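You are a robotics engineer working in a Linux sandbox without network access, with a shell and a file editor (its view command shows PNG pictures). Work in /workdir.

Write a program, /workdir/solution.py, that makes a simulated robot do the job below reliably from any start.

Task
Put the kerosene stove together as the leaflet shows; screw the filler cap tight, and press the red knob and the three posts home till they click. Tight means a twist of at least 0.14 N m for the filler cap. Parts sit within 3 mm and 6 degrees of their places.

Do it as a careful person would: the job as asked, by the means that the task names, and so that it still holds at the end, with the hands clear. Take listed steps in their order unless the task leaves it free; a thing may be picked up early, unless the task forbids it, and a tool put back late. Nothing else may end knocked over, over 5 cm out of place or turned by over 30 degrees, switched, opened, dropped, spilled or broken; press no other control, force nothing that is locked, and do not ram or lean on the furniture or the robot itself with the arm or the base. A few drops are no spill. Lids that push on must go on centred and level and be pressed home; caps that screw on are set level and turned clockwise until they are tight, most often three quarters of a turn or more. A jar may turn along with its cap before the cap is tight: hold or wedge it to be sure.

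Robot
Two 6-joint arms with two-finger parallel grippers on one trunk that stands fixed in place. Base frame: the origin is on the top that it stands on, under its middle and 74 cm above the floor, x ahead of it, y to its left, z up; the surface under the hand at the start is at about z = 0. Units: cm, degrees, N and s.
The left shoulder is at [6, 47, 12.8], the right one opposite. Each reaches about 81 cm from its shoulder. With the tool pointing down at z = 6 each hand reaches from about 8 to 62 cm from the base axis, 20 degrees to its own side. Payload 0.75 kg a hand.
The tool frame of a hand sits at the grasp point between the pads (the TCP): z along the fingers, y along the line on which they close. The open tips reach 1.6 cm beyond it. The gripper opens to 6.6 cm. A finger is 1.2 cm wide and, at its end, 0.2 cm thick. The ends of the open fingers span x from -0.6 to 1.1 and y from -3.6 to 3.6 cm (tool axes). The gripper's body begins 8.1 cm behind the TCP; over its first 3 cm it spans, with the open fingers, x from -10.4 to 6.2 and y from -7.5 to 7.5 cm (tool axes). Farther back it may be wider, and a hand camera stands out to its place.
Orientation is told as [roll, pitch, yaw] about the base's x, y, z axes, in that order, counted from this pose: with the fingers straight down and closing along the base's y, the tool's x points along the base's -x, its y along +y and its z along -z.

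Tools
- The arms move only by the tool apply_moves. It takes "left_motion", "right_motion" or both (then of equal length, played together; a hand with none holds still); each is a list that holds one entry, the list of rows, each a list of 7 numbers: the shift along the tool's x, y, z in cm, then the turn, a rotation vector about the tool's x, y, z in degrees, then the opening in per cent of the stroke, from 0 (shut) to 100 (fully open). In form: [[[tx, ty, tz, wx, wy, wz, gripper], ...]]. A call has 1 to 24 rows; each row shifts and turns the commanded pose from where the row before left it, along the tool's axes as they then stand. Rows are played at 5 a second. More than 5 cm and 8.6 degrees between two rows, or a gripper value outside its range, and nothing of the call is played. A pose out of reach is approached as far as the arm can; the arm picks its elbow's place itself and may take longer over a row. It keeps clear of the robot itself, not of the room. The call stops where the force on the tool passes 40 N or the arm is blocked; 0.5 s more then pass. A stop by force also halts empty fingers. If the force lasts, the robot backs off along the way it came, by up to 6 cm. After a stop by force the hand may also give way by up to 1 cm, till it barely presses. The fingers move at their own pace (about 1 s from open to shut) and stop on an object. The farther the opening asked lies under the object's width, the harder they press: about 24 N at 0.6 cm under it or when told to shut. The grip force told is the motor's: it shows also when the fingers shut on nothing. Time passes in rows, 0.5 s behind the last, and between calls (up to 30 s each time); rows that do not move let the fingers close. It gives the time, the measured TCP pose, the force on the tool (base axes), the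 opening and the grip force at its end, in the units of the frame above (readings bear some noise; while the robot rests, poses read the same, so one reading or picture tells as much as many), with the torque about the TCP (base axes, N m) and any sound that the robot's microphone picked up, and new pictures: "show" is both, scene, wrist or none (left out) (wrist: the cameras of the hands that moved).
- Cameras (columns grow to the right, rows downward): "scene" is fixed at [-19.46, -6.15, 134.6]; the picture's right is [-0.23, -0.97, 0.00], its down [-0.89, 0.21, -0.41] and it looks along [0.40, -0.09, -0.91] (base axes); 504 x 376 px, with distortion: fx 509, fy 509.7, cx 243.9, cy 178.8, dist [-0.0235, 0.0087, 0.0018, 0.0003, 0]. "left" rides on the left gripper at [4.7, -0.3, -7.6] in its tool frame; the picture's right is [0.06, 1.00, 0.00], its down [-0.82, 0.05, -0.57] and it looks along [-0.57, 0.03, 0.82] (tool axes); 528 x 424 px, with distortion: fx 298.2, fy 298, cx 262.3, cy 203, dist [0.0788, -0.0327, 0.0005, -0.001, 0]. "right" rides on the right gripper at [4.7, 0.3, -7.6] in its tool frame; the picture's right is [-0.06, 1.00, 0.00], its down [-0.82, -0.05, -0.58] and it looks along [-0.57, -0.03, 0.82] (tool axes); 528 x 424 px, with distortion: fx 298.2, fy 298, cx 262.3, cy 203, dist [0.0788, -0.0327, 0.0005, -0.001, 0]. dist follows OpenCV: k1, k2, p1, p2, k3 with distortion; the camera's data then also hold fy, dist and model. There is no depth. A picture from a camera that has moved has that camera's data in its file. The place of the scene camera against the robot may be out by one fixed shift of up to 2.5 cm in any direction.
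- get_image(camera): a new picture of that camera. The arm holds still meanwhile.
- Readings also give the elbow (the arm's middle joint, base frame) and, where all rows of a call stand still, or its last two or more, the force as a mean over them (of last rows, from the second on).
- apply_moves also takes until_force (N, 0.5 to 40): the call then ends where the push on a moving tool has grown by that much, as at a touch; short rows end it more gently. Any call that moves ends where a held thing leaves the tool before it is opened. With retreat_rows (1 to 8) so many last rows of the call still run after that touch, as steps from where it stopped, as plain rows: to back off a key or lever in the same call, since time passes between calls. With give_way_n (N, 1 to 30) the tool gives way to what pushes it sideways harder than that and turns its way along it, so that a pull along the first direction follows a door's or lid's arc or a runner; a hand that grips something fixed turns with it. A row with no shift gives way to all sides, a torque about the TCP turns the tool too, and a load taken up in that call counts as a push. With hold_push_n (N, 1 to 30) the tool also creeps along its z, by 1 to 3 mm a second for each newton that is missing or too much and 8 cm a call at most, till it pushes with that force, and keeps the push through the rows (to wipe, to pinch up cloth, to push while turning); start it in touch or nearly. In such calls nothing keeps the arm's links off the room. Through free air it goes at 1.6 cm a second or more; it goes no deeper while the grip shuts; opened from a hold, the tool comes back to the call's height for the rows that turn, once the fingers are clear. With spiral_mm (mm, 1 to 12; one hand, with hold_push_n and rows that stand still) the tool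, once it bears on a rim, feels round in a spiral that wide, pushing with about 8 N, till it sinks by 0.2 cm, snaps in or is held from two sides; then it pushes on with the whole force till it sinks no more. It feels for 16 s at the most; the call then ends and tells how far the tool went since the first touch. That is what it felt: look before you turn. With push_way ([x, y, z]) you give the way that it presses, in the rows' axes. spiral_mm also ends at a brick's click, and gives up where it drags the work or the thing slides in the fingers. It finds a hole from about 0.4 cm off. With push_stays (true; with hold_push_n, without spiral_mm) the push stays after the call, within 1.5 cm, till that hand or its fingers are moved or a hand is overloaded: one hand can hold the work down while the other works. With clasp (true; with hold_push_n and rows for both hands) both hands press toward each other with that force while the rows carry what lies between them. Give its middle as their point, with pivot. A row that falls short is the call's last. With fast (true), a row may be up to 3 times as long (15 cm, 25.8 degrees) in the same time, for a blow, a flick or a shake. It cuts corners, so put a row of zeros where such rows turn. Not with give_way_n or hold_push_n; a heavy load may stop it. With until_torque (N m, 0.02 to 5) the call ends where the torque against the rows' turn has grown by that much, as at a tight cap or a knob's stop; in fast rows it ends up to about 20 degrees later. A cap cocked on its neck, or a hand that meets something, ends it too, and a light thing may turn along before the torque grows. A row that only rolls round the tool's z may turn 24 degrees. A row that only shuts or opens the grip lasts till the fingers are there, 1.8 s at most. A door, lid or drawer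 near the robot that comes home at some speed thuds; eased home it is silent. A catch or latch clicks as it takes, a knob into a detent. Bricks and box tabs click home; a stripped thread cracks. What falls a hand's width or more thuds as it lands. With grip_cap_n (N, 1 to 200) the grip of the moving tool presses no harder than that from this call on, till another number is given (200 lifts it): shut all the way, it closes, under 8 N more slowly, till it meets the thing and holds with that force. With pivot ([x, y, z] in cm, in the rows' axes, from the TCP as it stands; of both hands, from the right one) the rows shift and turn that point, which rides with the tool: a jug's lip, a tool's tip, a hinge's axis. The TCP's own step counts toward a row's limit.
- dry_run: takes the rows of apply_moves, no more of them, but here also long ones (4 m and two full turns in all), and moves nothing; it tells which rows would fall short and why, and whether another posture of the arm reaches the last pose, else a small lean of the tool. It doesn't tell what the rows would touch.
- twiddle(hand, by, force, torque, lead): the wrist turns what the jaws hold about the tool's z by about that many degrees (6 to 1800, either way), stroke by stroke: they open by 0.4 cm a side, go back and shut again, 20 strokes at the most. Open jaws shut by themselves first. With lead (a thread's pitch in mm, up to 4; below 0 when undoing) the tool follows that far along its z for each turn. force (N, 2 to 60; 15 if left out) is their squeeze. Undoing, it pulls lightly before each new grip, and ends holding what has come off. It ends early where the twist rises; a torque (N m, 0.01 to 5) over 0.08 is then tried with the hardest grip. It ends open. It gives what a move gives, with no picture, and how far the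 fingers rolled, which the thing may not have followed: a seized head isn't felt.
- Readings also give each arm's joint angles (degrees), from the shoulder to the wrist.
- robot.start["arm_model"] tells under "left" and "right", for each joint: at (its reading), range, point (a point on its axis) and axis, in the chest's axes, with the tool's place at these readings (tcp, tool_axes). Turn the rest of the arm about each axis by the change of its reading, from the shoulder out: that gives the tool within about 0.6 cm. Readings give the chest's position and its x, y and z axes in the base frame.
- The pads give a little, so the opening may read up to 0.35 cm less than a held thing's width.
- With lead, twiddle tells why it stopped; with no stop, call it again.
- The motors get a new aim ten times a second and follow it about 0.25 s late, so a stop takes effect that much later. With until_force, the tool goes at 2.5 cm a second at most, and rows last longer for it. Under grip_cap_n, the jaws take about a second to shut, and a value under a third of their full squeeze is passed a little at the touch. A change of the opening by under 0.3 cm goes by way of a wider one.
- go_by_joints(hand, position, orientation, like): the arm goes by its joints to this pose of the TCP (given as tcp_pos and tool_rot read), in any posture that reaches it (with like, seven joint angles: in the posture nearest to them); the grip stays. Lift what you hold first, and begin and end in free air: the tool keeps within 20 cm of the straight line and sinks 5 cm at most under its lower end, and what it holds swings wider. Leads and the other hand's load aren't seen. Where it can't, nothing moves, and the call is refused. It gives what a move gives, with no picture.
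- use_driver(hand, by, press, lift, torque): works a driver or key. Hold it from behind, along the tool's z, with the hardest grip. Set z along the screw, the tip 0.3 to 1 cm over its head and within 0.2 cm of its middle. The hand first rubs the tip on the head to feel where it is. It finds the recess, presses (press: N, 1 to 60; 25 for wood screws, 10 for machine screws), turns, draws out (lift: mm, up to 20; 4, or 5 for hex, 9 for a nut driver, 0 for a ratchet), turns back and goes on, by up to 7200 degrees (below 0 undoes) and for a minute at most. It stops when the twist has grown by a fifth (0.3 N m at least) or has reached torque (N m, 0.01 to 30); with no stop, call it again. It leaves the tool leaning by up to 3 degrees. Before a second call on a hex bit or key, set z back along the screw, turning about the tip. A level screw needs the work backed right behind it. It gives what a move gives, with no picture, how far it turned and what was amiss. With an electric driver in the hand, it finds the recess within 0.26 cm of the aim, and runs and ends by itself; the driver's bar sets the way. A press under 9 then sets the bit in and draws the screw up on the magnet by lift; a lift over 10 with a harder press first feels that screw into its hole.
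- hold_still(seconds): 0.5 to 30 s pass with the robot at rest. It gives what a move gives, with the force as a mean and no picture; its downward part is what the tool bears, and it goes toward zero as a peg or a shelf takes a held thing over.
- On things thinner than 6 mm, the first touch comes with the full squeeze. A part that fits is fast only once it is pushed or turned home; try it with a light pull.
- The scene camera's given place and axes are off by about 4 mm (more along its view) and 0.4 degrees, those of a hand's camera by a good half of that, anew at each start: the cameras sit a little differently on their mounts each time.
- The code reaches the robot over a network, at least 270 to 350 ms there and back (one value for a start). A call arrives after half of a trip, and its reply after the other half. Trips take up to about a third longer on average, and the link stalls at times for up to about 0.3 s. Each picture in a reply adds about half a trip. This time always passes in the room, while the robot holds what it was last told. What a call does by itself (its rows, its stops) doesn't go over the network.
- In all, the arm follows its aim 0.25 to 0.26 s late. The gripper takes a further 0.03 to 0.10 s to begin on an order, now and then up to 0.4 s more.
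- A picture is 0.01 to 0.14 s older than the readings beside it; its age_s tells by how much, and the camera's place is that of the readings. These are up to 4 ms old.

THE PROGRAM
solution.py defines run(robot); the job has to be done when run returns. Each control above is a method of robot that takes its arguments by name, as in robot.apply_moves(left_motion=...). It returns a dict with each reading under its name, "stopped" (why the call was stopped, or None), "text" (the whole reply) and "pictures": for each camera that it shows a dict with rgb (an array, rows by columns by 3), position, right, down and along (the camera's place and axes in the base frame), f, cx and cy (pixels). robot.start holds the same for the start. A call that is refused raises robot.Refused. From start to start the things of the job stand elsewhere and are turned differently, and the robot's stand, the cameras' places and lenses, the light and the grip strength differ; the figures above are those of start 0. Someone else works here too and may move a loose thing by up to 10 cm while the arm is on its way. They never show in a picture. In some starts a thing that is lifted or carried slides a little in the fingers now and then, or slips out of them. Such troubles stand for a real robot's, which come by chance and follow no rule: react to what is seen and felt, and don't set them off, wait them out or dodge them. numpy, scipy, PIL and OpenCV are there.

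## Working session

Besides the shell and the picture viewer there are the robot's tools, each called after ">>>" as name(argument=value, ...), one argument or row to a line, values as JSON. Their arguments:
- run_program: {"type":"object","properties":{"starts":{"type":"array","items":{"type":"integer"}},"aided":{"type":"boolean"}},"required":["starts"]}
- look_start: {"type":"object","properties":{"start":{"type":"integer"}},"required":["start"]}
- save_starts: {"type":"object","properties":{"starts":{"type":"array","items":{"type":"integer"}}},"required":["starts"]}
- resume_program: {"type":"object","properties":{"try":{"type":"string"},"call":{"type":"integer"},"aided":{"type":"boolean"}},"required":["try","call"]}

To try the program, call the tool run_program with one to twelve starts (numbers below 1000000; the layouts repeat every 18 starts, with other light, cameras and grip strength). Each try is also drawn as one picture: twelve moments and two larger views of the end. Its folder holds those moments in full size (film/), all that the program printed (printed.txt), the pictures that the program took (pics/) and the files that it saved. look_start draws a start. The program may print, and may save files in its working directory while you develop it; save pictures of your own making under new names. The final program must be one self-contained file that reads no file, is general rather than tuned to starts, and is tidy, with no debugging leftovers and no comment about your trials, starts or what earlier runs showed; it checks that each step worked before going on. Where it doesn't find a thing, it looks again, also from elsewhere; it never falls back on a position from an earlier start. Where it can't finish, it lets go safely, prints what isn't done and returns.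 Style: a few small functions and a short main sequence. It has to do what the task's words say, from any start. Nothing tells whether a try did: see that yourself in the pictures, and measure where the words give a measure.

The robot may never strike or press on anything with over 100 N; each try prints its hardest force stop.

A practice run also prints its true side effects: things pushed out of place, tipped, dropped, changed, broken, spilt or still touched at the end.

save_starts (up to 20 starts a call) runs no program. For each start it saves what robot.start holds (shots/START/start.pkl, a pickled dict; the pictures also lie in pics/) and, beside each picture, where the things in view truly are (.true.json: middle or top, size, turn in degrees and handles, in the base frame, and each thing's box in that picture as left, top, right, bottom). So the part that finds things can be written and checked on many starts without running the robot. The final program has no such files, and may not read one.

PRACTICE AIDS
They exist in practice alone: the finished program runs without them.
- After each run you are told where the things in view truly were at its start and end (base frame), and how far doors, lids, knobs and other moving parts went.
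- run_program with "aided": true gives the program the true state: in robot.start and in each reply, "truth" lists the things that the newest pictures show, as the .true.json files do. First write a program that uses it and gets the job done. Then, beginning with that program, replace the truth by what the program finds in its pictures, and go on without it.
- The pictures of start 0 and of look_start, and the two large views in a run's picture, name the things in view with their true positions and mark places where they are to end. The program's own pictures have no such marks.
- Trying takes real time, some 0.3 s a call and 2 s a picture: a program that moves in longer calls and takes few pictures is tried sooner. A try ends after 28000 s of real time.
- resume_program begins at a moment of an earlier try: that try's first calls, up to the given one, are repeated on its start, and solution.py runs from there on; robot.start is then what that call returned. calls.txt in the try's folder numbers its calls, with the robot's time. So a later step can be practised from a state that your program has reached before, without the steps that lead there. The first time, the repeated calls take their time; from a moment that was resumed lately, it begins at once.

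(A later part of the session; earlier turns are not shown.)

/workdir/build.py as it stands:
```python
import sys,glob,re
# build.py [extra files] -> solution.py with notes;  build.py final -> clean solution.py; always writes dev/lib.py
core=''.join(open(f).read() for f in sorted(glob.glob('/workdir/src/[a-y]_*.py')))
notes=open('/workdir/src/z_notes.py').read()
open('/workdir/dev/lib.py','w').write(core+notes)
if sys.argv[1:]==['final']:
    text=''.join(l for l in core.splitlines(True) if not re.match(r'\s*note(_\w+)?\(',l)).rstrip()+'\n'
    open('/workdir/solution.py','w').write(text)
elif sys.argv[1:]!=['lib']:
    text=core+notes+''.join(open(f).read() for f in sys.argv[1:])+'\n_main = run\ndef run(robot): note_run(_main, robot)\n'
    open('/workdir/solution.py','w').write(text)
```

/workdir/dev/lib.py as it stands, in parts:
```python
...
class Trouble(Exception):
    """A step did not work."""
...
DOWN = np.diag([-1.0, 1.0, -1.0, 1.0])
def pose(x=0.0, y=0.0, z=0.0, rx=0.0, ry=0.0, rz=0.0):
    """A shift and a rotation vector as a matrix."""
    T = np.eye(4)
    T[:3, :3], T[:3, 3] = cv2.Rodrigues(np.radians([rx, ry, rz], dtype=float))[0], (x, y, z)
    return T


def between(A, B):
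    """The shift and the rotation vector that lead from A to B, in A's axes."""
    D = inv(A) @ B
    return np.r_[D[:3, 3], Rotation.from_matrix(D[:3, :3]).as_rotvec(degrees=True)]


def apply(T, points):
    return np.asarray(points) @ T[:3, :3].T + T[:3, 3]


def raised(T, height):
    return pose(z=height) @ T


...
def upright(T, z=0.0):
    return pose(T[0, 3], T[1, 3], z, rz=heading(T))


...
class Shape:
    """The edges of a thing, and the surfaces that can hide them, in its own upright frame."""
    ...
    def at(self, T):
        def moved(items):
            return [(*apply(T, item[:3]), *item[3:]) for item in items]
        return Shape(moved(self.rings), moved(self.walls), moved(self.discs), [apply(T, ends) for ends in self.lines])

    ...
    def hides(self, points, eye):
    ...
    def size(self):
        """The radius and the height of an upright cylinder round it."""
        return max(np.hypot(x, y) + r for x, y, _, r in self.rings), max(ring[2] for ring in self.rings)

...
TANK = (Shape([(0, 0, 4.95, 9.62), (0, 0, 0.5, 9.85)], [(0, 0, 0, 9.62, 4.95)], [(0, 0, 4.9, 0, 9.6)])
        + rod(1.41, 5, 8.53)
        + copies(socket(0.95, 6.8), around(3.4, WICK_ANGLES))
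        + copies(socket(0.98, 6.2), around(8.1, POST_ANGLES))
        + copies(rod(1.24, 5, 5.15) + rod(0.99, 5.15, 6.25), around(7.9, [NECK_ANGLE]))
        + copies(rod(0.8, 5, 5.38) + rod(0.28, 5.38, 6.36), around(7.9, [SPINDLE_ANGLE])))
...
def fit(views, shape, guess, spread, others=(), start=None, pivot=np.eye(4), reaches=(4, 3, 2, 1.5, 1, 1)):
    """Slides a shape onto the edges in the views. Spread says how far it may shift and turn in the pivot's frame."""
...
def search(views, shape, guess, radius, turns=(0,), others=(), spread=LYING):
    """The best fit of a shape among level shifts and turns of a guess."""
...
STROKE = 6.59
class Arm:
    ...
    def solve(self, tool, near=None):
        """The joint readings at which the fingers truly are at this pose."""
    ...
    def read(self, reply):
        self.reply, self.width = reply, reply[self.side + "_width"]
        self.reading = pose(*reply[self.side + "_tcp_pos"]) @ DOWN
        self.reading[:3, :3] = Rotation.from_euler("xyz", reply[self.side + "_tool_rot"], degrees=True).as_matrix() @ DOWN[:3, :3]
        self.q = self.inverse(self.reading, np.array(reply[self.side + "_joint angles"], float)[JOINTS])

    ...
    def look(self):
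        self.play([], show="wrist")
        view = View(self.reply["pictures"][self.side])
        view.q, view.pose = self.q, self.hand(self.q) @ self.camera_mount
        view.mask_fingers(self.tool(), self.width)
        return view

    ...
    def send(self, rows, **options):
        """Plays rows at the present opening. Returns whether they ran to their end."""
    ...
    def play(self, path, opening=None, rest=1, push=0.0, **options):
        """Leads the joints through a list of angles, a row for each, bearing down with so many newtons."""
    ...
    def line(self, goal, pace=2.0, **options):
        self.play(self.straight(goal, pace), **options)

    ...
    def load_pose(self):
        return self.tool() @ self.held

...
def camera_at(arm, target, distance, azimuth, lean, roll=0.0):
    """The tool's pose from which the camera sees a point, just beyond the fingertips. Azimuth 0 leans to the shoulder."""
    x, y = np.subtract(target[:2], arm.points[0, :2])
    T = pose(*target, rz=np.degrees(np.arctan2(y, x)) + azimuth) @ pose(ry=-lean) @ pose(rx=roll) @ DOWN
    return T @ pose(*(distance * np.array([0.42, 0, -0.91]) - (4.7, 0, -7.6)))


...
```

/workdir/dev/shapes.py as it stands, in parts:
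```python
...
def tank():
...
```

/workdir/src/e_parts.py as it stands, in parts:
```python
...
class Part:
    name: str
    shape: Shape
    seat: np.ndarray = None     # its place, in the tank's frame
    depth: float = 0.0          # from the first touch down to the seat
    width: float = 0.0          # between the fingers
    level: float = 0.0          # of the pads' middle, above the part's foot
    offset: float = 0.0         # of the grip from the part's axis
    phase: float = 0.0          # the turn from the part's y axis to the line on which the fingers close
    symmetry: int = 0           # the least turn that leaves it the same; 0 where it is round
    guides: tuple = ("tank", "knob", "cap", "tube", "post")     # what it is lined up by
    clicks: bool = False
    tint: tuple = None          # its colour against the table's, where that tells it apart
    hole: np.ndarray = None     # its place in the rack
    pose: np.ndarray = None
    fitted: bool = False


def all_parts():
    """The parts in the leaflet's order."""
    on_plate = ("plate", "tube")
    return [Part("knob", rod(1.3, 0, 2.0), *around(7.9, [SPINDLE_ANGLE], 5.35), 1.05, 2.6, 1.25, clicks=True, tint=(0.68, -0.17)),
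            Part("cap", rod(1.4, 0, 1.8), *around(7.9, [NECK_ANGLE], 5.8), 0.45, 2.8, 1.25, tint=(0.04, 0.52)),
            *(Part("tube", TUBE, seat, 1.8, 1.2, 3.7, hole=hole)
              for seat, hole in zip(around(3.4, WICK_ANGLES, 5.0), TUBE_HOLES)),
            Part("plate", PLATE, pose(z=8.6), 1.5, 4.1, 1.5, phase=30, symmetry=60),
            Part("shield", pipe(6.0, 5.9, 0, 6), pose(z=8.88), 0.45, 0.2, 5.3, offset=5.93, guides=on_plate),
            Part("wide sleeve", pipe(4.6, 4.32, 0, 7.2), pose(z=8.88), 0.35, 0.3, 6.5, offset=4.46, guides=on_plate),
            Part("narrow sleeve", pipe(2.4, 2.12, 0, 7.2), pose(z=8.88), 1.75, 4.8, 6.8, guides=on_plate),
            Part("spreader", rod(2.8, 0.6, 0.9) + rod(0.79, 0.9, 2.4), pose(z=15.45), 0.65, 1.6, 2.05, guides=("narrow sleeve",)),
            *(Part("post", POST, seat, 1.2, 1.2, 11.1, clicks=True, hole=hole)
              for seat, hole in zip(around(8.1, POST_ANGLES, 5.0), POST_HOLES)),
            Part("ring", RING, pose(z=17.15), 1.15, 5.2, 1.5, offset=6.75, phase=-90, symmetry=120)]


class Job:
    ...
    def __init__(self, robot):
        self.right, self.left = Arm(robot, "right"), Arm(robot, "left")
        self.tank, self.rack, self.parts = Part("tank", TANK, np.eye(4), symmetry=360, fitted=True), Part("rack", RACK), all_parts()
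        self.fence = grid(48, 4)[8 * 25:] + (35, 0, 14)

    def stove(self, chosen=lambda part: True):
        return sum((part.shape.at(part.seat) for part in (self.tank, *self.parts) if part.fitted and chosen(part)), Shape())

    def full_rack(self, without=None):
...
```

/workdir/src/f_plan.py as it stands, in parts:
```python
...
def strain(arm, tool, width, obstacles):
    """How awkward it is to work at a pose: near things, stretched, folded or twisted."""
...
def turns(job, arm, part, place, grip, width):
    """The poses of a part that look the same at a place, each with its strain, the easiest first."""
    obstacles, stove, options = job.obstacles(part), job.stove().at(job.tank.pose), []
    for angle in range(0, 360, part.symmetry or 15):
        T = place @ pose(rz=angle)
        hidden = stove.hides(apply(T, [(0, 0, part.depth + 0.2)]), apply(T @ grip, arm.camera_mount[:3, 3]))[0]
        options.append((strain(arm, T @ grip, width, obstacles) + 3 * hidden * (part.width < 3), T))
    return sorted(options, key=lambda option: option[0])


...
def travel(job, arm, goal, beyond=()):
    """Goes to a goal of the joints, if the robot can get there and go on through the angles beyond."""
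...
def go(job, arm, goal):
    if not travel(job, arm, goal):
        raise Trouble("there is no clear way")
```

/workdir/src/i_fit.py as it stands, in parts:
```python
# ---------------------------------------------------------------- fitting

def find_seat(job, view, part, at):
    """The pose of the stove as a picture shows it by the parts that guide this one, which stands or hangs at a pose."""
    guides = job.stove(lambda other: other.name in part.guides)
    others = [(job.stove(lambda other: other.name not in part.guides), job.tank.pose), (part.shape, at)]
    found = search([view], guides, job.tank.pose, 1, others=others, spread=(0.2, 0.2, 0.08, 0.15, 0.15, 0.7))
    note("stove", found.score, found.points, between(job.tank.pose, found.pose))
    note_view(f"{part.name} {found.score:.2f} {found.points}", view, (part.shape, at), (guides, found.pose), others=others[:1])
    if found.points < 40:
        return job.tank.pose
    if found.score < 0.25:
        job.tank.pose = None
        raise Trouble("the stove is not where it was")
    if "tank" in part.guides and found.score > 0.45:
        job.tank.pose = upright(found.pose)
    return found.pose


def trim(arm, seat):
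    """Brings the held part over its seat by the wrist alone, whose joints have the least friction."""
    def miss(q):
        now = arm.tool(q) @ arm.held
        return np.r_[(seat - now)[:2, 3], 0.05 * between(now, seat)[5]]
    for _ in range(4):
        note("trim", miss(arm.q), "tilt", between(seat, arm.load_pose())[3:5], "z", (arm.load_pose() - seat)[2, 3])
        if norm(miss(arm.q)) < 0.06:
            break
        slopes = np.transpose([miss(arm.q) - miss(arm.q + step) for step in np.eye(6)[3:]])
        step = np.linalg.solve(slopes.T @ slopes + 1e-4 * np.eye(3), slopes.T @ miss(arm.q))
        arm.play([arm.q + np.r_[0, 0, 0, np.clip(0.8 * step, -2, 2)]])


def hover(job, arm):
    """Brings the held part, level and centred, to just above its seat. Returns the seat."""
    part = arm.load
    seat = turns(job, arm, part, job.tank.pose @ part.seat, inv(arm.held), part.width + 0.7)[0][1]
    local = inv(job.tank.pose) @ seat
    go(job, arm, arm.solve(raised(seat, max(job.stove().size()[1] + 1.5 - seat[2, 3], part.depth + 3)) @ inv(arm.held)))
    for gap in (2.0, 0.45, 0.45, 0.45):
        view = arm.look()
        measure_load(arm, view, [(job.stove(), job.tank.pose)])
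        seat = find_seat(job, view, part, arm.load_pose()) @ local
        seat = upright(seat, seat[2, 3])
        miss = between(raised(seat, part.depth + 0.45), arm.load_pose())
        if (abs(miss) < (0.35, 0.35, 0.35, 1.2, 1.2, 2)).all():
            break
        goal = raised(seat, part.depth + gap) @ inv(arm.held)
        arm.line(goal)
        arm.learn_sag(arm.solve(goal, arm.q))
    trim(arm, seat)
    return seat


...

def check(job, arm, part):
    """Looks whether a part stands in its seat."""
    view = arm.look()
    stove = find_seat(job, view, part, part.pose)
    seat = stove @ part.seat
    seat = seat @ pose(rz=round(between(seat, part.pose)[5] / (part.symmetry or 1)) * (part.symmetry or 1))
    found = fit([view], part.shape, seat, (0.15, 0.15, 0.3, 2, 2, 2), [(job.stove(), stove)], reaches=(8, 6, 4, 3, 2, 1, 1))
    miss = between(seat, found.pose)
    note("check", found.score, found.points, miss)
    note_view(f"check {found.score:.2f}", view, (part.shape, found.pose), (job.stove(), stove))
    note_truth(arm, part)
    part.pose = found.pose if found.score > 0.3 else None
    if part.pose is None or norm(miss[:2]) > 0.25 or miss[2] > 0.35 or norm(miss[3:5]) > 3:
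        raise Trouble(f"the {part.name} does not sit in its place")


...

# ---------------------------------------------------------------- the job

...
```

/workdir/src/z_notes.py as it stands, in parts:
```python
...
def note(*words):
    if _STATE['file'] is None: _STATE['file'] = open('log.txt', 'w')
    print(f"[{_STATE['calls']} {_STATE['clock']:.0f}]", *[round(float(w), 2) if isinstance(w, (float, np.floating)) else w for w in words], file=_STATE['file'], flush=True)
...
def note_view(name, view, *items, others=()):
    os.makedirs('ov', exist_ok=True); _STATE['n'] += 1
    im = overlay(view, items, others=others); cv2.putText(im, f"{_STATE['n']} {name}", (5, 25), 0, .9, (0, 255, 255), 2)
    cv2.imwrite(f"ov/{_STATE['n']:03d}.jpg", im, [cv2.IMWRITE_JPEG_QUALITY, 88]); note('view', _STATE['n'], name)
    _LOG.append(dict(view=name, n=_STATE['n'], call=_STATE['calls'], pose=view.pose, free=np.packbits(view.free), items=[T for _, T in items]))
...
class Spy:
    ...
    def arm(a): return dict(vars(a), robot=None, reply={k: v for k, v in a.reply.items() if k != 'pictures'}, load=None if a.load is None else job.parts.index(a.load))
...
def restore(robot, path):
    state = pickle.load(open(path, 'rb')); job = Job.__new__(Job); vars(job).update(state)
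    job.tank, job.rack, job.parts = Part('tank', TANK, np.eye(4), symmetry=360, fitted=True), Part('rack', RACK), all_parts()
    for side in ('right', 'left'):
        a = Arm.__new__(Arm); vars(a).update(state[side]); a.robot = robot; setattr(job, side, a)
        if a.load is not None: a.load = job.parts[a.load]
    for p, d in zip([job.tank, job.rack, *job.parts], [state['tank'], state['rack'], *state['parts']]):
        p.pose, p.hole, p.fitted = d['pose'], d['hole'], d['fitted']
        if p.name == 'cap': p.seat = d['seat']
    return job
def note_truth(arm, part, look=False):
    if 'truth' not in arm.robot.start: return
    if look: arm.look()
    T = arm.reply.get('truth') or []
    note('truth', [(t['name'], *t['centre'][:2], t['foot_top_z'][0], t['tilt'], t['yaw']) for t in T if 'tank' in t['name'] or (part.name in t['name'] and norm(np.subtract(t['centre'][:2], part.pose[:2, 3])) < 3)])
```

```bash
cd /workdir && python3 - <<'EOF'
p='src/i_fit.py'; s=open(p).read()
a=s.index('def find_seat'); b=s.index('def trim')
s=s[:a]+'''def find_stove(job, view, part, at):
    """The pose of the stove as a picture shows it beside a part that stands or hangs at a pose."""
    stove, others, spread = job.stove(), [(part.shape, at)], (0.2, 0.2, 0.08, 0.15, 0.15, 0.7)
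    found = fit([view], stove, job.tank.pose, spread, others)
    if found.points < 80:
        return job.tank.pose
    moved = search([view], stove, job.tank.pose, 2, others=others, spread=spread)
    found = moved if moved.score > 1.15 * found.score else found
    note("stove", found.score, found.points, between(job.tank.pose, found.pose))
    note_view(f"{part.name} {found.score:.2f} {found.points}", view, (part.shape, at), (stove, found.pose))
    job.tank.pose = upright(found.pose) if found.score > 0.3 else None
    if job.tank.pose is None:
        raise Trouble("the stove is not where it was")
    return found.pose


'''+s[b:]
s=s.replace('''    go(job, arm, arm.solve(raised(seat, max(job.stove().size()[1] + 1.5 - seat[2, 3], part.depth + 3)) @ inv(arm.held)))
''','''    above = pose(z=max(job.stove().size()[1] + 1.5 - seat[2, 3], part.depth + 3))
    if part.name == "plate" and travel(job, arm, arm.solve(raised(above @ seat, 4) @ inv(arm.held) @ pose(9))):
        find_stove(job, arm.look(), part, arm.load_pose())
    go(job, arm, arm.solve(above @ job.tank.pose @ local @ inv(arm.held)))
''')
s=s.replace('find_seat(','find_stove(')
a=s.index('def check'); b=s.index('# ---------------------------------------------------------------- the job')
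s=s[:a]+'''def is_seated(job, view, part, near):
    """Measures a part that should stand in its seat, turned about as it was let go."""
    stove = find_stove(job, view, part, near)
    seat = stove @ part.seat
    seat = seat @ pose(rz=round(between(seat, near)[5] / (part.symmetry or 1)) * (part.symmetry or 1))
    found = fit([view], part.shape, seat, (0.15, 0.15, 0.3, 2, 2, 2), [(job.stove(), stove)], reaches=(8, 6, 4, 3, 2, 1, 1))
    miss = between(seat, found.pose)
    note("check", found.score, found.points, miss)
    note_view(f"check {found.score:.2f}", view, (part.shape, found.pose), (job.stove(), stove))
    part.pose = found.pose if found.score > 0.3 else None
    return part.pose is not None and norm(miss[:2]) < 0.25 and miss[2] < 0.35 and norm(miss[3:5]) < 3


def check(job, arm, part):
    """Looks whether a part stands in its seat, from other sides too if it doesn't seem to."""
    near = part.pose
    if is_seated(job, arm.look(), part, near):
        note_truth(arm, part)
        return
    for azimuth in (-45, 45):
        with suppress(Trouble):
            go(job, arm, arm.solve(camera_at(arm, apply(near, (0, 0, part.level)), 18, azimuth, 10)))
        if is_seated(job, arm.look(), part, near):
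            note_truth(arm, part)
            return
    note_truth(arm, part)
    raise Trouble(f"the {part.name} does not sit in its place")


def roll(arm, angle, pace=23, lead=0.0, **options):
    """Turns the wrist clockwise, at so many degrees a row, and lets it follow a thread of some lead."""
    rows = int(abs(angle) / pace) + 1
    arm.send([(0, 0, lead * angle / 360 / rows, 0, 0, angle / rows)] * rows, **options)


def twist(arm):
    """The greatest torque that the wrist meets in four small steps clockwise."""
    torques = []
    for _ in range(4):
        arm.send([(0, 0, 0, 0, 0, 8), *np.zeros((2, 6))])
        torques.append(arm.reply[arm.side + "_moment"][2])
    note("twist", arm.q[5], torques, arm.reply["right_force"], arm.width)
    return max(torques)


def screw_tight(job, arm, cap):
    """Turns the cap stroke by stroke, till it stands against the fingers so that they slide round it."""
    def hold(height):
        tool = raised(job.tank.pose @ cap.seat, cap.level + 0.8 + height) @ DOWN
        return tool @ pose(rz=-145 - arm.solve(tool)[5])
    go(job, arm, arm.solve(hold(3)))
    friction = twist(arm)
    for stroke in range(9):
        roll(arm, -145 - arm.q[5])
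        arm.line(hold(-min(0.1 * stroke, 0.4)), pace=0.8, opening=cap.width + 1.4)
        note("miss", between(hold(0), arm.tool()))
        arm.play([arm.q], opening=0, rest=3)
        arm.play([arm.q], push=4)
        roll(arm, 230, 13, lead=0.2, until_torque=0.2)
        tight = all(twist(arm) > friction + TIGHT for _ in range(2))
        if tight and stroke == 0:
            roll(arm, -155 - arm.q[5], 13)
        arm.opening = cap.width + 1.4
        arm.send(np.zeros((3, 6)))
        if tight:
            break
    arm.line(raised(arm.tool(), 6), opening=STROKE)
    if not tight or stroke == 0:
        raise Trouble("the cap has not taken its thread")
    cap.seat = raised(cap.seat, -0.5)
    check(job, arm, cap)


'''+s[b:]
s=s.replace('''# ---------------------------------------------------------------- fitting
''','''# ---------------------------------------------------------------- fitting

TIGHT = 0.14    # N m

''')
open(p,'w').write(s)

p='src/e_parts.py'; s=open(p).read()
s=s.replace('''    guides: tuple = ("tank", "knob", "cap", "tube", "post")     # what it is lined up by
''','').replace('''    on_plate = ("plate", "tube")
''','').replace(', guides=on_plate','').replace(', guides=("narrow sleeve",)','')
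s=s.replace('''    def stove(self, chosen=lambda part: True):
        return sum((part.shape.at(part.seat) for part in (self.tank, *self.parts) if part.fitted and chosen(part)), Shape())
''','''    def stove(self):
        return sum((part.shape.at(part.seat) for part in self.parts if part.fitted), TANK)
''').replace('Part("tank", TANK, np.eye(4), symmetry=360, fitted=True)','Part("tank", TANK, symmetry=360)')
open(p,'w').write(s)

p='src/f_plan.py'; s=open(p).read()
s=s.replace('''        hidden = stove.hides(apply(T, [(0, 0, part.depth + 0.2)]), apply(T @ grip, arm.camera_mount[:3, 3]))[0]
        options.append((strain(arm, T @ grip, width, obstacles) + 3 * hidden * (part.width < 3), T))
''','''        tool, inward = T @ grip, (job.tank.pose - T)[:2, 3]
        hidden = part.width < 3 and stove.hides(apply(T, [(0, 0, part.depth + 0.2)]), apply(tool, arm.camera_mount[:3, 3]))[0]
        behind = max(inward @ tool[:2, 0], 0) * (norm(inward) < 9)
        options.append((strain(arm, tool, width, obstacles) + 3 * hidden + 0.15 * behind, T))
''').replace('''"""The poses of a part that look the same at a place, each with its strain, the easiest first."""''','''"""The poses of a part that look the same at a place, each with its cost, those first that are easy to reach and see."""''')
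open(p,'w').write(s)
p='src/z_notes.py'; s=open(p).read()
s=s.replace("Part('tank', TANK, np.eye(4), symmetry=360, fitted=True)","Part('tank', TANK, symmetry=360)")
s=s.replace("norm(np.subtract(t['centre'][:2], part.pose[:2, 3])) < 3)","(part.pose is None or norm(np.subtract(t['centre'][:2], part.pose[:2, 3])) < 3))")
open(p,'w').write(s)
EOF
python3 build.py && python3 -c "import solution"
```

```text
(no output)
```

>>> run_program(
  starts=[36,37,38,39,40,41,42,43],
  aided=true,
)

```text
start 36: the program ran to its end; ended at 943 s after 509 calls; force stops 0; side effects: stove post2 is still touched; picture: runs/012_start36/film.png
truly, at the start (base frame, cm): stove tank middle [33.0, -18.0, 4.3], turned -90.0 degrees; wick tube middle [22.1, 17.0, 3.1], turned 70.0 degrees; burner plate middle [48.1, 1.1, 1.0], turned -87.0 degrees; narrow sleeve middle [45.3, 14.3, 3.6], turned 121.0 degrees; wide sleeve middle [40.2, -58.4, 3.6], turned 91.0 degrees; heat shield middle [25.8, -55.5, 3.0], turned 92.0 degrees; flame spreader middle [51.9, -18.4, 1.2], turned 93.0 degrees; pot ring middle [42.7, -40.0, 1.2], turned -84.0 degrees; steel post middle [30.5, 12.4, 7.2], turned 70.0 degrees; steel post middle [28.5, 6.7, 7.2], turned 70.0 degrees; steel post middle [26.5, 1.1, 7.2], turned 70.0 degrees; filler cap middle [17.6, -26.1, 0.9], turned 96.0 degrees; wick knob middle [18.2, -42.0, 1.0], turned 106.0 degrees; cinnamon cup middle [40.7, 47.5, 2.0], turned 90.0 degrees; coriander cup middle [32.3, 47.2, 2.0], turned 90.0 degrees; cup lid middle [41.0, 39.3, 0.6], turned 90.0 degrees
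truly, at the end (base frame, cm): stove tank middle [32.9, -17.8, 4.3], turned -92.0 degrees; burner plate middle [33.0, -17.8, 9.6], turned -92.0 degrees; narrow sleeve middle [32.9, -17.9, 12.5], turned -5.0 degrees; wide sleeve middle [32.9, -17.9, 12.5], turned 180.0 degrees; heat shield middle [33.1, -17.8, 11.9], turned 167.0 degrees; flame spreader middle [32.9, -17.9, 16.6], turned 33.0 degrees; pot ring middle [42.7, -40.0, 1.2], turned -84.0 degrees; steel post middle [30.2, 12.0, 7.2], turned 72.0 degrees; steel post middle [28.3, 6.3, 7.2], turned 72.0 degrees; steel post middle [39.6, -46.6, 23.2], turned 1.0 degrees; filler cap middle [29.2, -10.9, 6.2], turned 50.0 degrees; wick knob middle [28.8, -24.5, 6.4], turned -118.0 degrees; cinnamon cup middle [40.7, 47.5, 2.0], turned 90.0 degrees; coriander cup middle [32.3, 47.2, 2.0], turned 90.0 degrees; cardamom cup middle [32.7, 39.2, 2.0], turned 90.0 degrees; cup lid middle [41.0, 39.3, 0.6], turned 90.0 degrees
Stopped: a pose is out of reach. Not fitted: post, post, post, ring.

start 37: the program ran to its end; ended at 742 s after 412 calls; force stops 0; side effects: none; picture: runs/012_start37/film.png
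truly, at the start (base frame, cm): stove tank middle [33.0, -28.0, 4.3], turned -90.0 degrees; wick tube middle [15.7, 1.5, 3.1], turned 115.0 degrees; wick tube middle [17.8, -3.1, 3.1], turned 115.0 degrees; wick tube middle [19.9, -7.6, 3.1], turned 115.0 degrees; wick tube middle [22.0, -12.2, 3.1], turned 115.0 degrees; wick tube middle [21.9, -1.2, 3.1], turned 115.0 degrees; wick tube middle [24.0, -5.7, 3.1], turned 115.0 degrees; burner plate middle [42.6, -9.1, 1.0], turned -95.0 degrees; narrow sleeve middle [49.7, 3.8, 3.6], turned 99.0 degrees; wide sleeve middle [49.2, -68.4, 3.6], turned 75.0 degrees; heat shield middle [20.3, -63.5, 3.0], turned 96.0 degrees; flame spreader middle [48.5, -32.9, 1.2], turned 118.0 degrees; pot ring middle [37.4, -49.6, 1.2], turned -88.0 degrees; steel post middle [25.0, 4.1, 7.2], turned 115.0 degrees; steel post middle [27.5, -1.4, 7.2], turned 115.0 degrees; steel post middle [30.0, -6.8, 7.2], turned 115.0 degrees
truly, at the end (base frame, cm): stove tank middle [29.8, -23.0, 4.3], turned -95.0 degrees; wick tube middle [15.7, 1.5, 3.1], turned 115.0 degrees; wick tube middle [17.8, -3.1, 3.1], turned 115.0 degrees; wick tube middle [19.9, -7.6, 3.1], turned 115.0 degrees; wick tube middle [22.0, -12.2, 3.1], turned 115.0 degrees; wick tube middle [21.9, -1.2, 3.1], turned 115.0 degrees; wick tube middle [24.0, -5.7, 3.1], turned 115.0 degrees; burner plate middle [42.6, -9.1, 1.0], turned -95.0 degrees; narrow sleeve middle [49.7, 3.8, 3.6], turned 99.0 degrees; wide sleeve middle [49.2, -68.4, 3.6], turned 75.0 degrees; heat shield middle [20.3, -63.5, 3.0], turned 96.0 degrees; flame spreader middle [48.5, -32.9, 1.2], turned 118.0 degrees; pot ring middle [37.4, -49.6, 1.2], turned -88.0 degrees; steel post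 middle [25.0, 4.1, 7.2], turned 115.0 degrees; steel post middle [27.5, -1.4, 7.2], turned 115.0 degrees; steel post middle [30.0, -6.8, 7.2], turned 115.0 degrees
Stopped: the cap was not found. Not fitted: cap, tube, tube, tube, tube, tube, tube, plate, shield, wide sleeve, narrow sleeve, spreader, post, post, post, ring.

start 38: the program ran to its end; ended at 552 s after 301 calls; force stops 0; side effects: none; picture: runs/012_start38/film.png
truly, at the start (base frame, cm): stove tank middle [32.2, -23.6, 4.3], turned -89.0 degrees; wick tube middle [18.5, 8.5, 3.1], turned 60.0 degrees; wick tube middle [15.9, 4.2, 3.1], turned 60.0 degrees; wick tube middle [13.4, -0.1, 3.1], turned 60.0 degrees; wick tube middle [19.8, 1.9, 3.1], turned 60.0 degrees; wick tube middle [17.3, -2.4, 3.1], turned 60.0 degrees; burner plate middle [40.1, -3.9, 1.0], turned -91.0 degrees; narrow sleeve middle [35.1, 7.4, 3.6], turned 88.0 degrees; wide sleeve middle [53.5, -62.9, 3.6], turned 108.0 degrees; heat shield middle [20.8, -59.2, 3.0], turned 93.0 degrees; flame spreader middle [47.4, -20.0, 1.2], turned 95.0 degrees; pot ring middle [39.5, -45.0, 1.2], turned -90.0 degrees; steel post middle [25.9, 2.4, 7.2], turned 60.0 degrees; steel post middle [22.9, -2.8, 7.2], turned 60.0 degrees; steel post middle [19.8, -8.0, 7.2], turned 60.0 degrees; filler cap middle [16.1, -34.8, 0.9], turned 66.0 degrees
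truly, at the end (base frame, cm): stove tank middle [32.1, -22.8, 4.3], turned -92.0 degrees; wick tube middle [18.4, 8.2, 3.1], turned 61.0 degrees; wick tube middle [16.0, 3.8, 3.1], turned 61.0 degrees; wick tube middle [13.6, -0.6, 3.1], turned 61.0 degrees; wick tube middle [11.2, -5.0, 3.1], turned 61.0 degrees; wick tube middle [20.0, 1.6, 3.1], turned 61.0 degrees; burner plate middle [40.1, -3.9, 1.0], turned -91.0 degrees; narrow sleeve middle [35.1, 7.4, 3.6], turned 88.0 degrees; wide sleeve middle [53.5, -62.9, 3.6], turned 108.0 degrees; heat shield middle [20.8, -59.2, 3.0], turned 93.0 degrees; flame spreader middle [47.4, -20.0, 1.2], turned 95.0 degrees; pot ring middle [39.5, -45.0, 1.2], turned -90.0 degrees; steel post middle [26.0, 2.3, 7.2], turned 61.0 degrees; steel post middle [23.2, -3.0, 7.2], turned 61.0 degrees; steel post middle [21.5, -7.8, 7.1], turned 56.0 degrees; filler cap middle [28.4, -15.8, 6.2], turned 49.0 degrees
Stopped: the tube is not where it was. Not fitted: tube, tube, tube, tube, tube, tube, plate, shield, wide sleeve, narrow sleeve, spreader, post, post, post, ring.

start 39: the program ran to its end; ended at 200 s after 114 calls; force stops 0; side effects: none; picture: runs/012_start39/film.png
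truly, at the start (base frame, cm): stove tank middle [33.0, -18.0, 4.3], turned -90.0 degrees; wick tube middle [24.5, 12.1, 3.1], turned 85.0 degrees; wick tube middle [24.0, 7.1, 3.1], turned 85.0 degrees; wick tube middle [23.6, 2.1, 3.1], turned 85.0 degrees; wick tube middle [23.1, -2.8, 3.1], turned 85.0 degrees; wick tube middle [28.5, 6.7, 3.1], turned 85.0 degrees; wick tube middle [28.0, 1.7, 3.1], turned 85.0 degrees; burner plate middle [45.2, 0.9, 1.0], turned -89.0 degrees; narrow sleeve middle [43.5, 14.3, 3.6], turned 92.0 degrees; wide sleeve middle [42.3, -55.4, 3.6], turned 93.0 degrees; heat shield middle [21.7, -56.7, 3.0], turned 88.0 degrees; flame spreader middle [48.4, -14.1, 1.2], turned 107.0 degrees; pot ring middle [41.5, -39.3, 1.2], turned -91.0 degrees; steel post middle [33.8, 9.7, 7.2], turned 85.0 degrees; steel post middle [33.2, 3.8, 7.2], turned 85.0 degrees; steel post middle [32.7, -2.2, 7.2], turned 85.0 degrees
truly, at the end (base frame, cm): stove tank middle [33.0, -18.0, 4.3], turned -90.0 degrees; wick tube middle [24.5, 12.1, 3.1], turned 85.0 degrees; wick tube middle [24.0, 7.1, 3.1], turned 85.0 degrees; wick tube middle [23.6, 2.1, 3.1], turned 85.0 degrees; wick tube middle [23.1, -2.8, 3.1], turned 85.0 degrees; wick tube middle [28.5, 6.7, 3.1], turned 85.0 degrees; wick tube middle [28.0, 1.7, 3.1], turned 85.0 degrees; burner plate middle [45.2, 0.9, 1.0], turned -89.0 degrees; narrow sleeve middle [43.5, 14.3, 3.6], turned 92.0 degrees; wide sleeve middle [42.3, -55.4, 3.6], turned 93.0 degrees; heat shield middle [21.7, -56.7, 3.0], turned 88.0 degrees; flame spreader middle [48.4, -14.1, 1.2], turned 107.0 degrees; pot ring middle [41.5, -39.3, 1.2], turned -91.0 degrees; steel post middle [33.8, 9.7, 7.2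], turned 85.0 degrees; steel post middle [33.2, 3.8, 7.2], turned 85.0 degrees; steel post middle [32.7, -2.2, 7.2], turned 85.0 degrees
Stopped: the knob is out of reach. Not fitted: knob, cap, tube, tube, tube, tube, tube, tube, plate, shield, wide sleeve, narrow sleeve, spreader, post, post, post, ring.

start 40: the program ran to its end; ended at 627 s after 374 calls; force stops 0; side effects: none; picture: runs/012_start40/film.png
truly, at the start (base frame, cm): stove tank middle [33.0, -18.0, 4.3], turned -90.0 degrees; wick tube middle [17.4, 14.3, 3.1], turned 65.0 degrees; wick tube middle [15.3, 9.8, 3.1], turned 65.0 degrees; wick tube middle [13.1, 5.3, 3.1], turned 65.0 degrees; wick tube middle [11.0, 0.7, 3.1], turned 65.0 degrees; wick tube middle [19.3, 7.9, 3.1], turned 65.0 degrees; wick tube middle [17.2, 3.3, 3.1], turned 65.0 degrees; burner plate middle [39.6, 0.9, 1.0], turned -89.0 degrees; narrow sleeve middle [39.7, 13.3, 3.6], turned 83.0 degrees; wide sleeve middle [43.5, -58.7, 3.6], turned 79.0 degrees; heat shield middle [27.3, -56.7, 3.0], turned 99.0 degrees; flame spreader middle [48.4, -22.3, 1.2], turned 82.0 degrees; pot ring middle [38.7, -39.5, 1.2], turned -90.0 degrees; steel post middle [25.4, 8.9, 7.2], turned 65.0 degrees; steel post middle [22.8, 3.5, 7.2], turned 65.0 degrees; steel post middle [20.2, -2.0, 7.2], turned 65.0 degrees
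truly, at the end (base frame, cm): stove tank middle [33.0, -16.9, 4.3], turned -96.0 degrees; wick tube middle [17.4, 14.3, 3.1], turned 65.0 degrees; wick tube middle [15.3, 9.8, 3.1], turned 65.0 degrees; wick tube middle [13.1, 5.3, 3.1], turned 65.0 degrees; wick tube middle [11.0, 0.7, 3.1], turned 65.0 degrees; wick tube middle [19.3, 7.9, 3.1], turned 65.0 degrees; wick tube middle [17.2, 3.3, 3.1], turned 65.0 degrees; burner plate middle [39.6, 0.9, 1.0], turned -89.0 degrees; narrow sleeve middle [39.7, 13.3, 3.6], turned 83.0 degrees; wide sleeve middle [43.5, -58.7, 3.6], turned 79.0 degrees; heat shield middle [27.3, -56.7, 3.0], turned 99.0 degrees; flame spreader middle [48.4, -22.3, 1.2], turned 82.0 degrees; pot ring middle [38.7, -39.5, 1.2], turned -90.0 degrees; steel post middle [25.4, 8.9, 7.2], turned 65.0 degrees; steel post middle [22.8, 3.5, 7.2], turned 65.0 degrees; steel post middle [20.2, -2.0, 7.2], turned 65.0 degrees
Stopped: the cap was not found. Not fitted: cap, tube, tube, tube, tube, tube, tube, plate, shield, wide sleeve, narrow sleeve, spreader, post, post, post, ring.

start 41: the program ran to its end; ended at 162 s after 85 calls; force stops 0; side effects: none; picture: runs/012_start41/film.png
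truly, at the start (base frame, cm): stove tank middle [31.5, -18.6, 4.3], turned -88.0 degrees; wick tube middle [19.2, 16.5, 3.1], turned 72.0 degrees; wick tube middle [17.7, 11.7, 3.1], turned 72.0 degrees; wick tube middle [16.1, 7.0, 3.1], turned 72.0 degrees; wick tube middle [14.5, 2.2, 3.1], turned 72.0 degrees; wick tube middle [21.9, 10.3, 3.1], turned 72.0 degrees; wick tube middle [20.4, 5.6, 3.1], turned 72.0 degrees; burner plate middle [43.9, 1.3, 1.0], turned -93.0 degrees; narrow sleeve middle [44.7, 15.9, 3.6], turned 78.0 degrees; wide sleeve middle [40.0, -57.9, 3.6], turned 104.0 degrees; heat shield middle [21.9, -56.8, 3.0], turned 101.0 degrees; flame spreader middle [49.3, -20.5, 1.2], turned 113.0 degrees; pot ring middle [42.3, -40.8, 1.2], turned -90.0 degrees; steel post middle [27.8, 12.0, 7.2], turned 72.0 degrees; steel post middle [25.9, 6.3, 7.2], turned 72.0 degrees; steel post middle [24.0, 0.7, 7.2], turned 72.0 degrees
truly, at the end (base frame, cm): stove tank middle [31.5, -18.6, 4.3], turned -88.0 degrees; wick tube middle [19.2, 16.5, 3.1], turned 72.0 degrees; wick tube middle [17.7, 11.7, 3.1], turned 72.0 degrees; wick tube middle [16.1, 7.0, 3.1], turned 72.0 degrees; wick tube middle [14.5, 2.2, 3.1], turned 72.0 degrees; wick tube middle [21.9, 10.3, 3.1], turned 72.0 degrees; wick tube middle [20.4, 5.6, 3.1], turned 72.0 degrees; burner plate middle [43.9, 1.3, 1.0], turned -93.0 degrees; narrow sleeve middle [44.7, 15.9, 3.6], turned 78.0 degrees; wide sleeve middle [40.0, -57.9, 3.6], turned 104.0 degrees; heat shield middle [21.9, -56.8, 3.0], turned 101.0 degrees; flame spreader middle [49.3, -20.5, 1.2], turned 113.0 degrees; pot ring middle [42.3, -40.8, 1.2], turned -90.0 degrees; steel post middle [27.8, 12.0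, 7.2], turned 72.0 degrees; steel post middle [25.9, 6.3, 7.2], turned 72.0 degrees; steel post middle [24.0, 0.7, 7.2], turned 72.0 degrees
Stopped: the knob is out of reach. Not fitted: knob, cap, tube, tube, tube, tube, tube, tube, plate, shield, wide sleeve, narrow sleeve, spreader, post, post, post, ring.

start 42: the program ran to its end; ended at 159 s after 85 calls; force stops 0; side effects: none; picture: runs/012_start42/film.png
truly, at the start (base frame, cm): stove tank middle [33.0, -28.0, 4.3], turned -90.0 degrees; wick tube middle [17.2, 0.8, 3.1], turned 93.0 degrees; wick tube middle [17.4, -4.2, 3.1], turned 93.0 degrees; wick tube middle [17.7, -9.2, 3.1], turned 93.0 degrees; wick tube middle [18.0, -14.1, 3.1], turned 93.0 degrees; wick tube middle [21.9, -3.9, 3.1], turned 93.0 degrees; wick tube middle [22.2, -8.9, 3.1], turned 93.0 degrees; burner plate middle [42.1, -9.7, 1.0], turned -83.0 degrees; narrow sleeve middle [34.9, 6.4, 3.6], turned 82.0 degrees; wide sleeve middle [36.7, -67.1, 3.6], turned 83.0 degrees; heat shield middle [20.6, -63.9, 3.0], turned 90.0 degrees; flame spreader middle [48.7, -25.9, 1.2], turned 88.0 degrees; pot ring middle [40.9, -49.7, 1.2], turned -91.0 degrees; steel post middle [26.7, -0.2, 7.2], turned 93.0 degrees; steel post middle [27.1, -6.2, 7.2], turned 93.0 degrees; steel post middle [27.4, -12.1, 7.2], turned 93.0 degrees
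truly, at the end (base frame, cm): stove tank middle [33.0, -28.0, 4.3], turned -90.0 degrees; wick tube middle [17.2, 0.8, 3.1], turned 93.0 degrees; wick tube middle [17.4, -4.2, 3.1], turned 93.0 degrees; wick tube middle [17.7, -9.2, 3.1], turned 93.0 degrees; wick tube middle [18.0, -14.1, 3.1], turned 93.0 degrees; wick tube middle [21.9, -3.9, 3.1], turned 93.0 degrees; wick tube middle [22.2, -8.9, 3.1], turned 93.0 degrees; burner plate middle [42.1, -9.7, 1.0], turned -83.0 degrees; narrow sleeve middle [34.9, 6.4, 3.6], turned 82.0 degrees; wide sleeve middle [36.7, -67.1, 3.6], turned 83.0 degrees; heat shield middle [20.6, -63.9, 3.0], turned 90.0 degrees; flame spreader middle [48.7, -25.9, 1.2], turned 88.0 degrees; pot ring middle [40.9, -49.7, 1.2], turned -91.0 degrees; steel post middle [26.7, -0.2, 7.2], turned 93.0 degrees; steel post middle [27.1, -6.2, 7.2], turned 93.0 degrees; steel post middle [27.4, -12.1, 7.2], turned 93.0 degrees
Stopped: the knob is out of reach. Not fitted: knob, cap, tube, tube, tube, tube, tube, tube, plate, shield, wide sleeve, narrow sleeve, spreader, post, post, post, ring.

start 43: the program ran to its end; ended at 1131 s after 630 calls; force stops 0; side effects: none; picture: runs/012_start43/film.png
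truly, at the start (base frame, cm): stove tank middle [34.1, -18.3, 4.3], turned -91.0 degrees; wick tube middle [18.7, 15.2, 3.1], turned 68.0 degrees; wick tube middle [16.8, 10.6, 3.1], turned 68.0 degrees; wick tube middle [15.0, 5.9, 3.1], turned 68.0 degrees; wick tube middle [13.1, 1.3, 3.1], turned 68.0 degrees; wick tube middle [21.0, 8.9, 3.1], turned 68.0 degrees; wick tube middle [19.1, 4.3, 3.1], turned 68.0 degrees; burner plate middle [42.8, 0.9, 1.0], turned -97.0 degrees; narrow sleeve middle [40.6, 16.7, 3.6], turned 107.0 degrees; wide sleeve middle [38.1, -57.5, 3.6], turned 68.0 degrees; heat shield middle [22.2, -54.9, 3.0], turned 68.0 degrees; flame spreader middle [49.4, -22.5, 1.2], turned 101.0 degrees; pot ring middle [39.5, -40.0, 1.2], turned -90.0 degrees; steel post middle [26.9, 10.3, 7.2], turned 68.0 degrees; steel post middle [24.7, 4.7, 7.2], turned 68.0 degrees; steel post middle [22.5, -0.8, 7.2], turned 68.0 degrees
truly, at the end (base frame, cm): stove tank middle [33.9, -18.3, 4.3], turned -92.0 degrees; wick tube middle [36.8, -20.1, 7.6], turned 162.0 degrees; wick tube middle [34.0, -14.9, 7.6], turned -152.0 degrees; wick tube middle [36.9, -16.7, 7.6], turned -2.0 degrees; wick tube middle [33.7, -21.7, 7.6], turned 144.0 degrees; burner plate middle [34.0, -18.2, 9.6], turned -152.0 degrees; narrow sleeve middle [40.6, 16.7, 3.6], turned 107.0 degrees; wide sleeve middle [33.9, -18.2, 12.5], turned 156.0 degrees; heat shield middle [34.0, -18.3, 11.9], turned 154.0 degrees; flame spreader middle [49.4, -22.5, 1.2], turned 101.0 degrees; pot ring middle [39.5, -40.0, 1.2], turned -90.0 degrees; steel post middle [26.7, 9.8, 7.2], turned 70.0 degrees; steel post middle [24.6, 4.2, 7.2], turned 70.0 degrees; steel post middle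 [22.5, -1.5, 7.2], turned 70.0 degrees; filler cap middle [30.2, -11.3, 6.2], turned 71.0 degrees; wick knob middle [29.6, -24.9, 6.4], turned 75.0 degrees
Stopped: the narrow sleeve has moved or was not seen clearly. Not fitted: narrow sleeve, spreader, post, post, post, ring.
```

```bash
cd /workdir; for s in 36 37 38 39 40 41 42 43; do echo "== $s"; grep "TROUBLE\|heard: [^s]\|Traceback" runs/012_start$s/log.txt | cut -c1-130 | head -12; done
```

```text
== 36
[487 909] TROUBLE a pose is out of reach
[491 915] TROUBLE a pose is out of reach
[495 921] TROUBLE a pose is out of reach
[498 925] TROUBLE a pose is out of reach
[501 928] TROUBLE a pose is out of reach
[504 932] TROUBLE a pose is out of reach
[507 936] TROUBLE a pose is out of reach
== 37
[72 143] TROUBLE the stove is not where it was
[206 398] TROUBLE the stove is not where it was
== 38
[170 321] TROUBLE the tube is not where it was
[213 395] TROUBLE the tube is not where it was
[256 470] TROUBLE the tube is not where it was
[299 545] TROUBLE the tube is not where it was
== 39
[96 165] TROUBLE the knob is out of reach
[100 177] TROUBLE the knob is out of reach
[104 183] TROUBLE the knob is out of reach
[108 189] TROUBLE the knob is out of reach
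[112 196] TROUBLE the knob is out of reach
== 40
[168 299] TROUBLE the stove is not where it was
== 41
[62 100] TROUBLE the knob is out of reach
[67 130] TROUBLE the knob is out of reach
[71 136] TROUBLE the knob is out of reach
[75 142] TROUBLE the knob is out of reach
[79 149] TROUBLE the knob is out of reach
[83 156] TROUBLE the knob is out of reach
== 42
[62 97] TROUBLE the knob is out of reach
[67 127] TROUBLE the knob is out of reach
[71 134] TROUBLE the knob is out of reach
[75 140] TROUBLE the knob is out of reach
[79 146] TROUBLE the knob is out of reach
[83 153] TROUBLE the knob is out of reach
== 43
[83 158] TROUBLE the knob has not clicked
[315 583] TROUBLE the tube has caught on a rim
[434 796] TROUBLE the narrow sleeve has moved or was not seen clearly
[499 905] TROUBLE the narrow sleeve has moved or was not seen clearly
[564 1017] TROUBLE the narrow sleeve has moved or was not seen clearly
[628 1129] TROUBLE the narrow sleeve has moved or was not seen clearly
```

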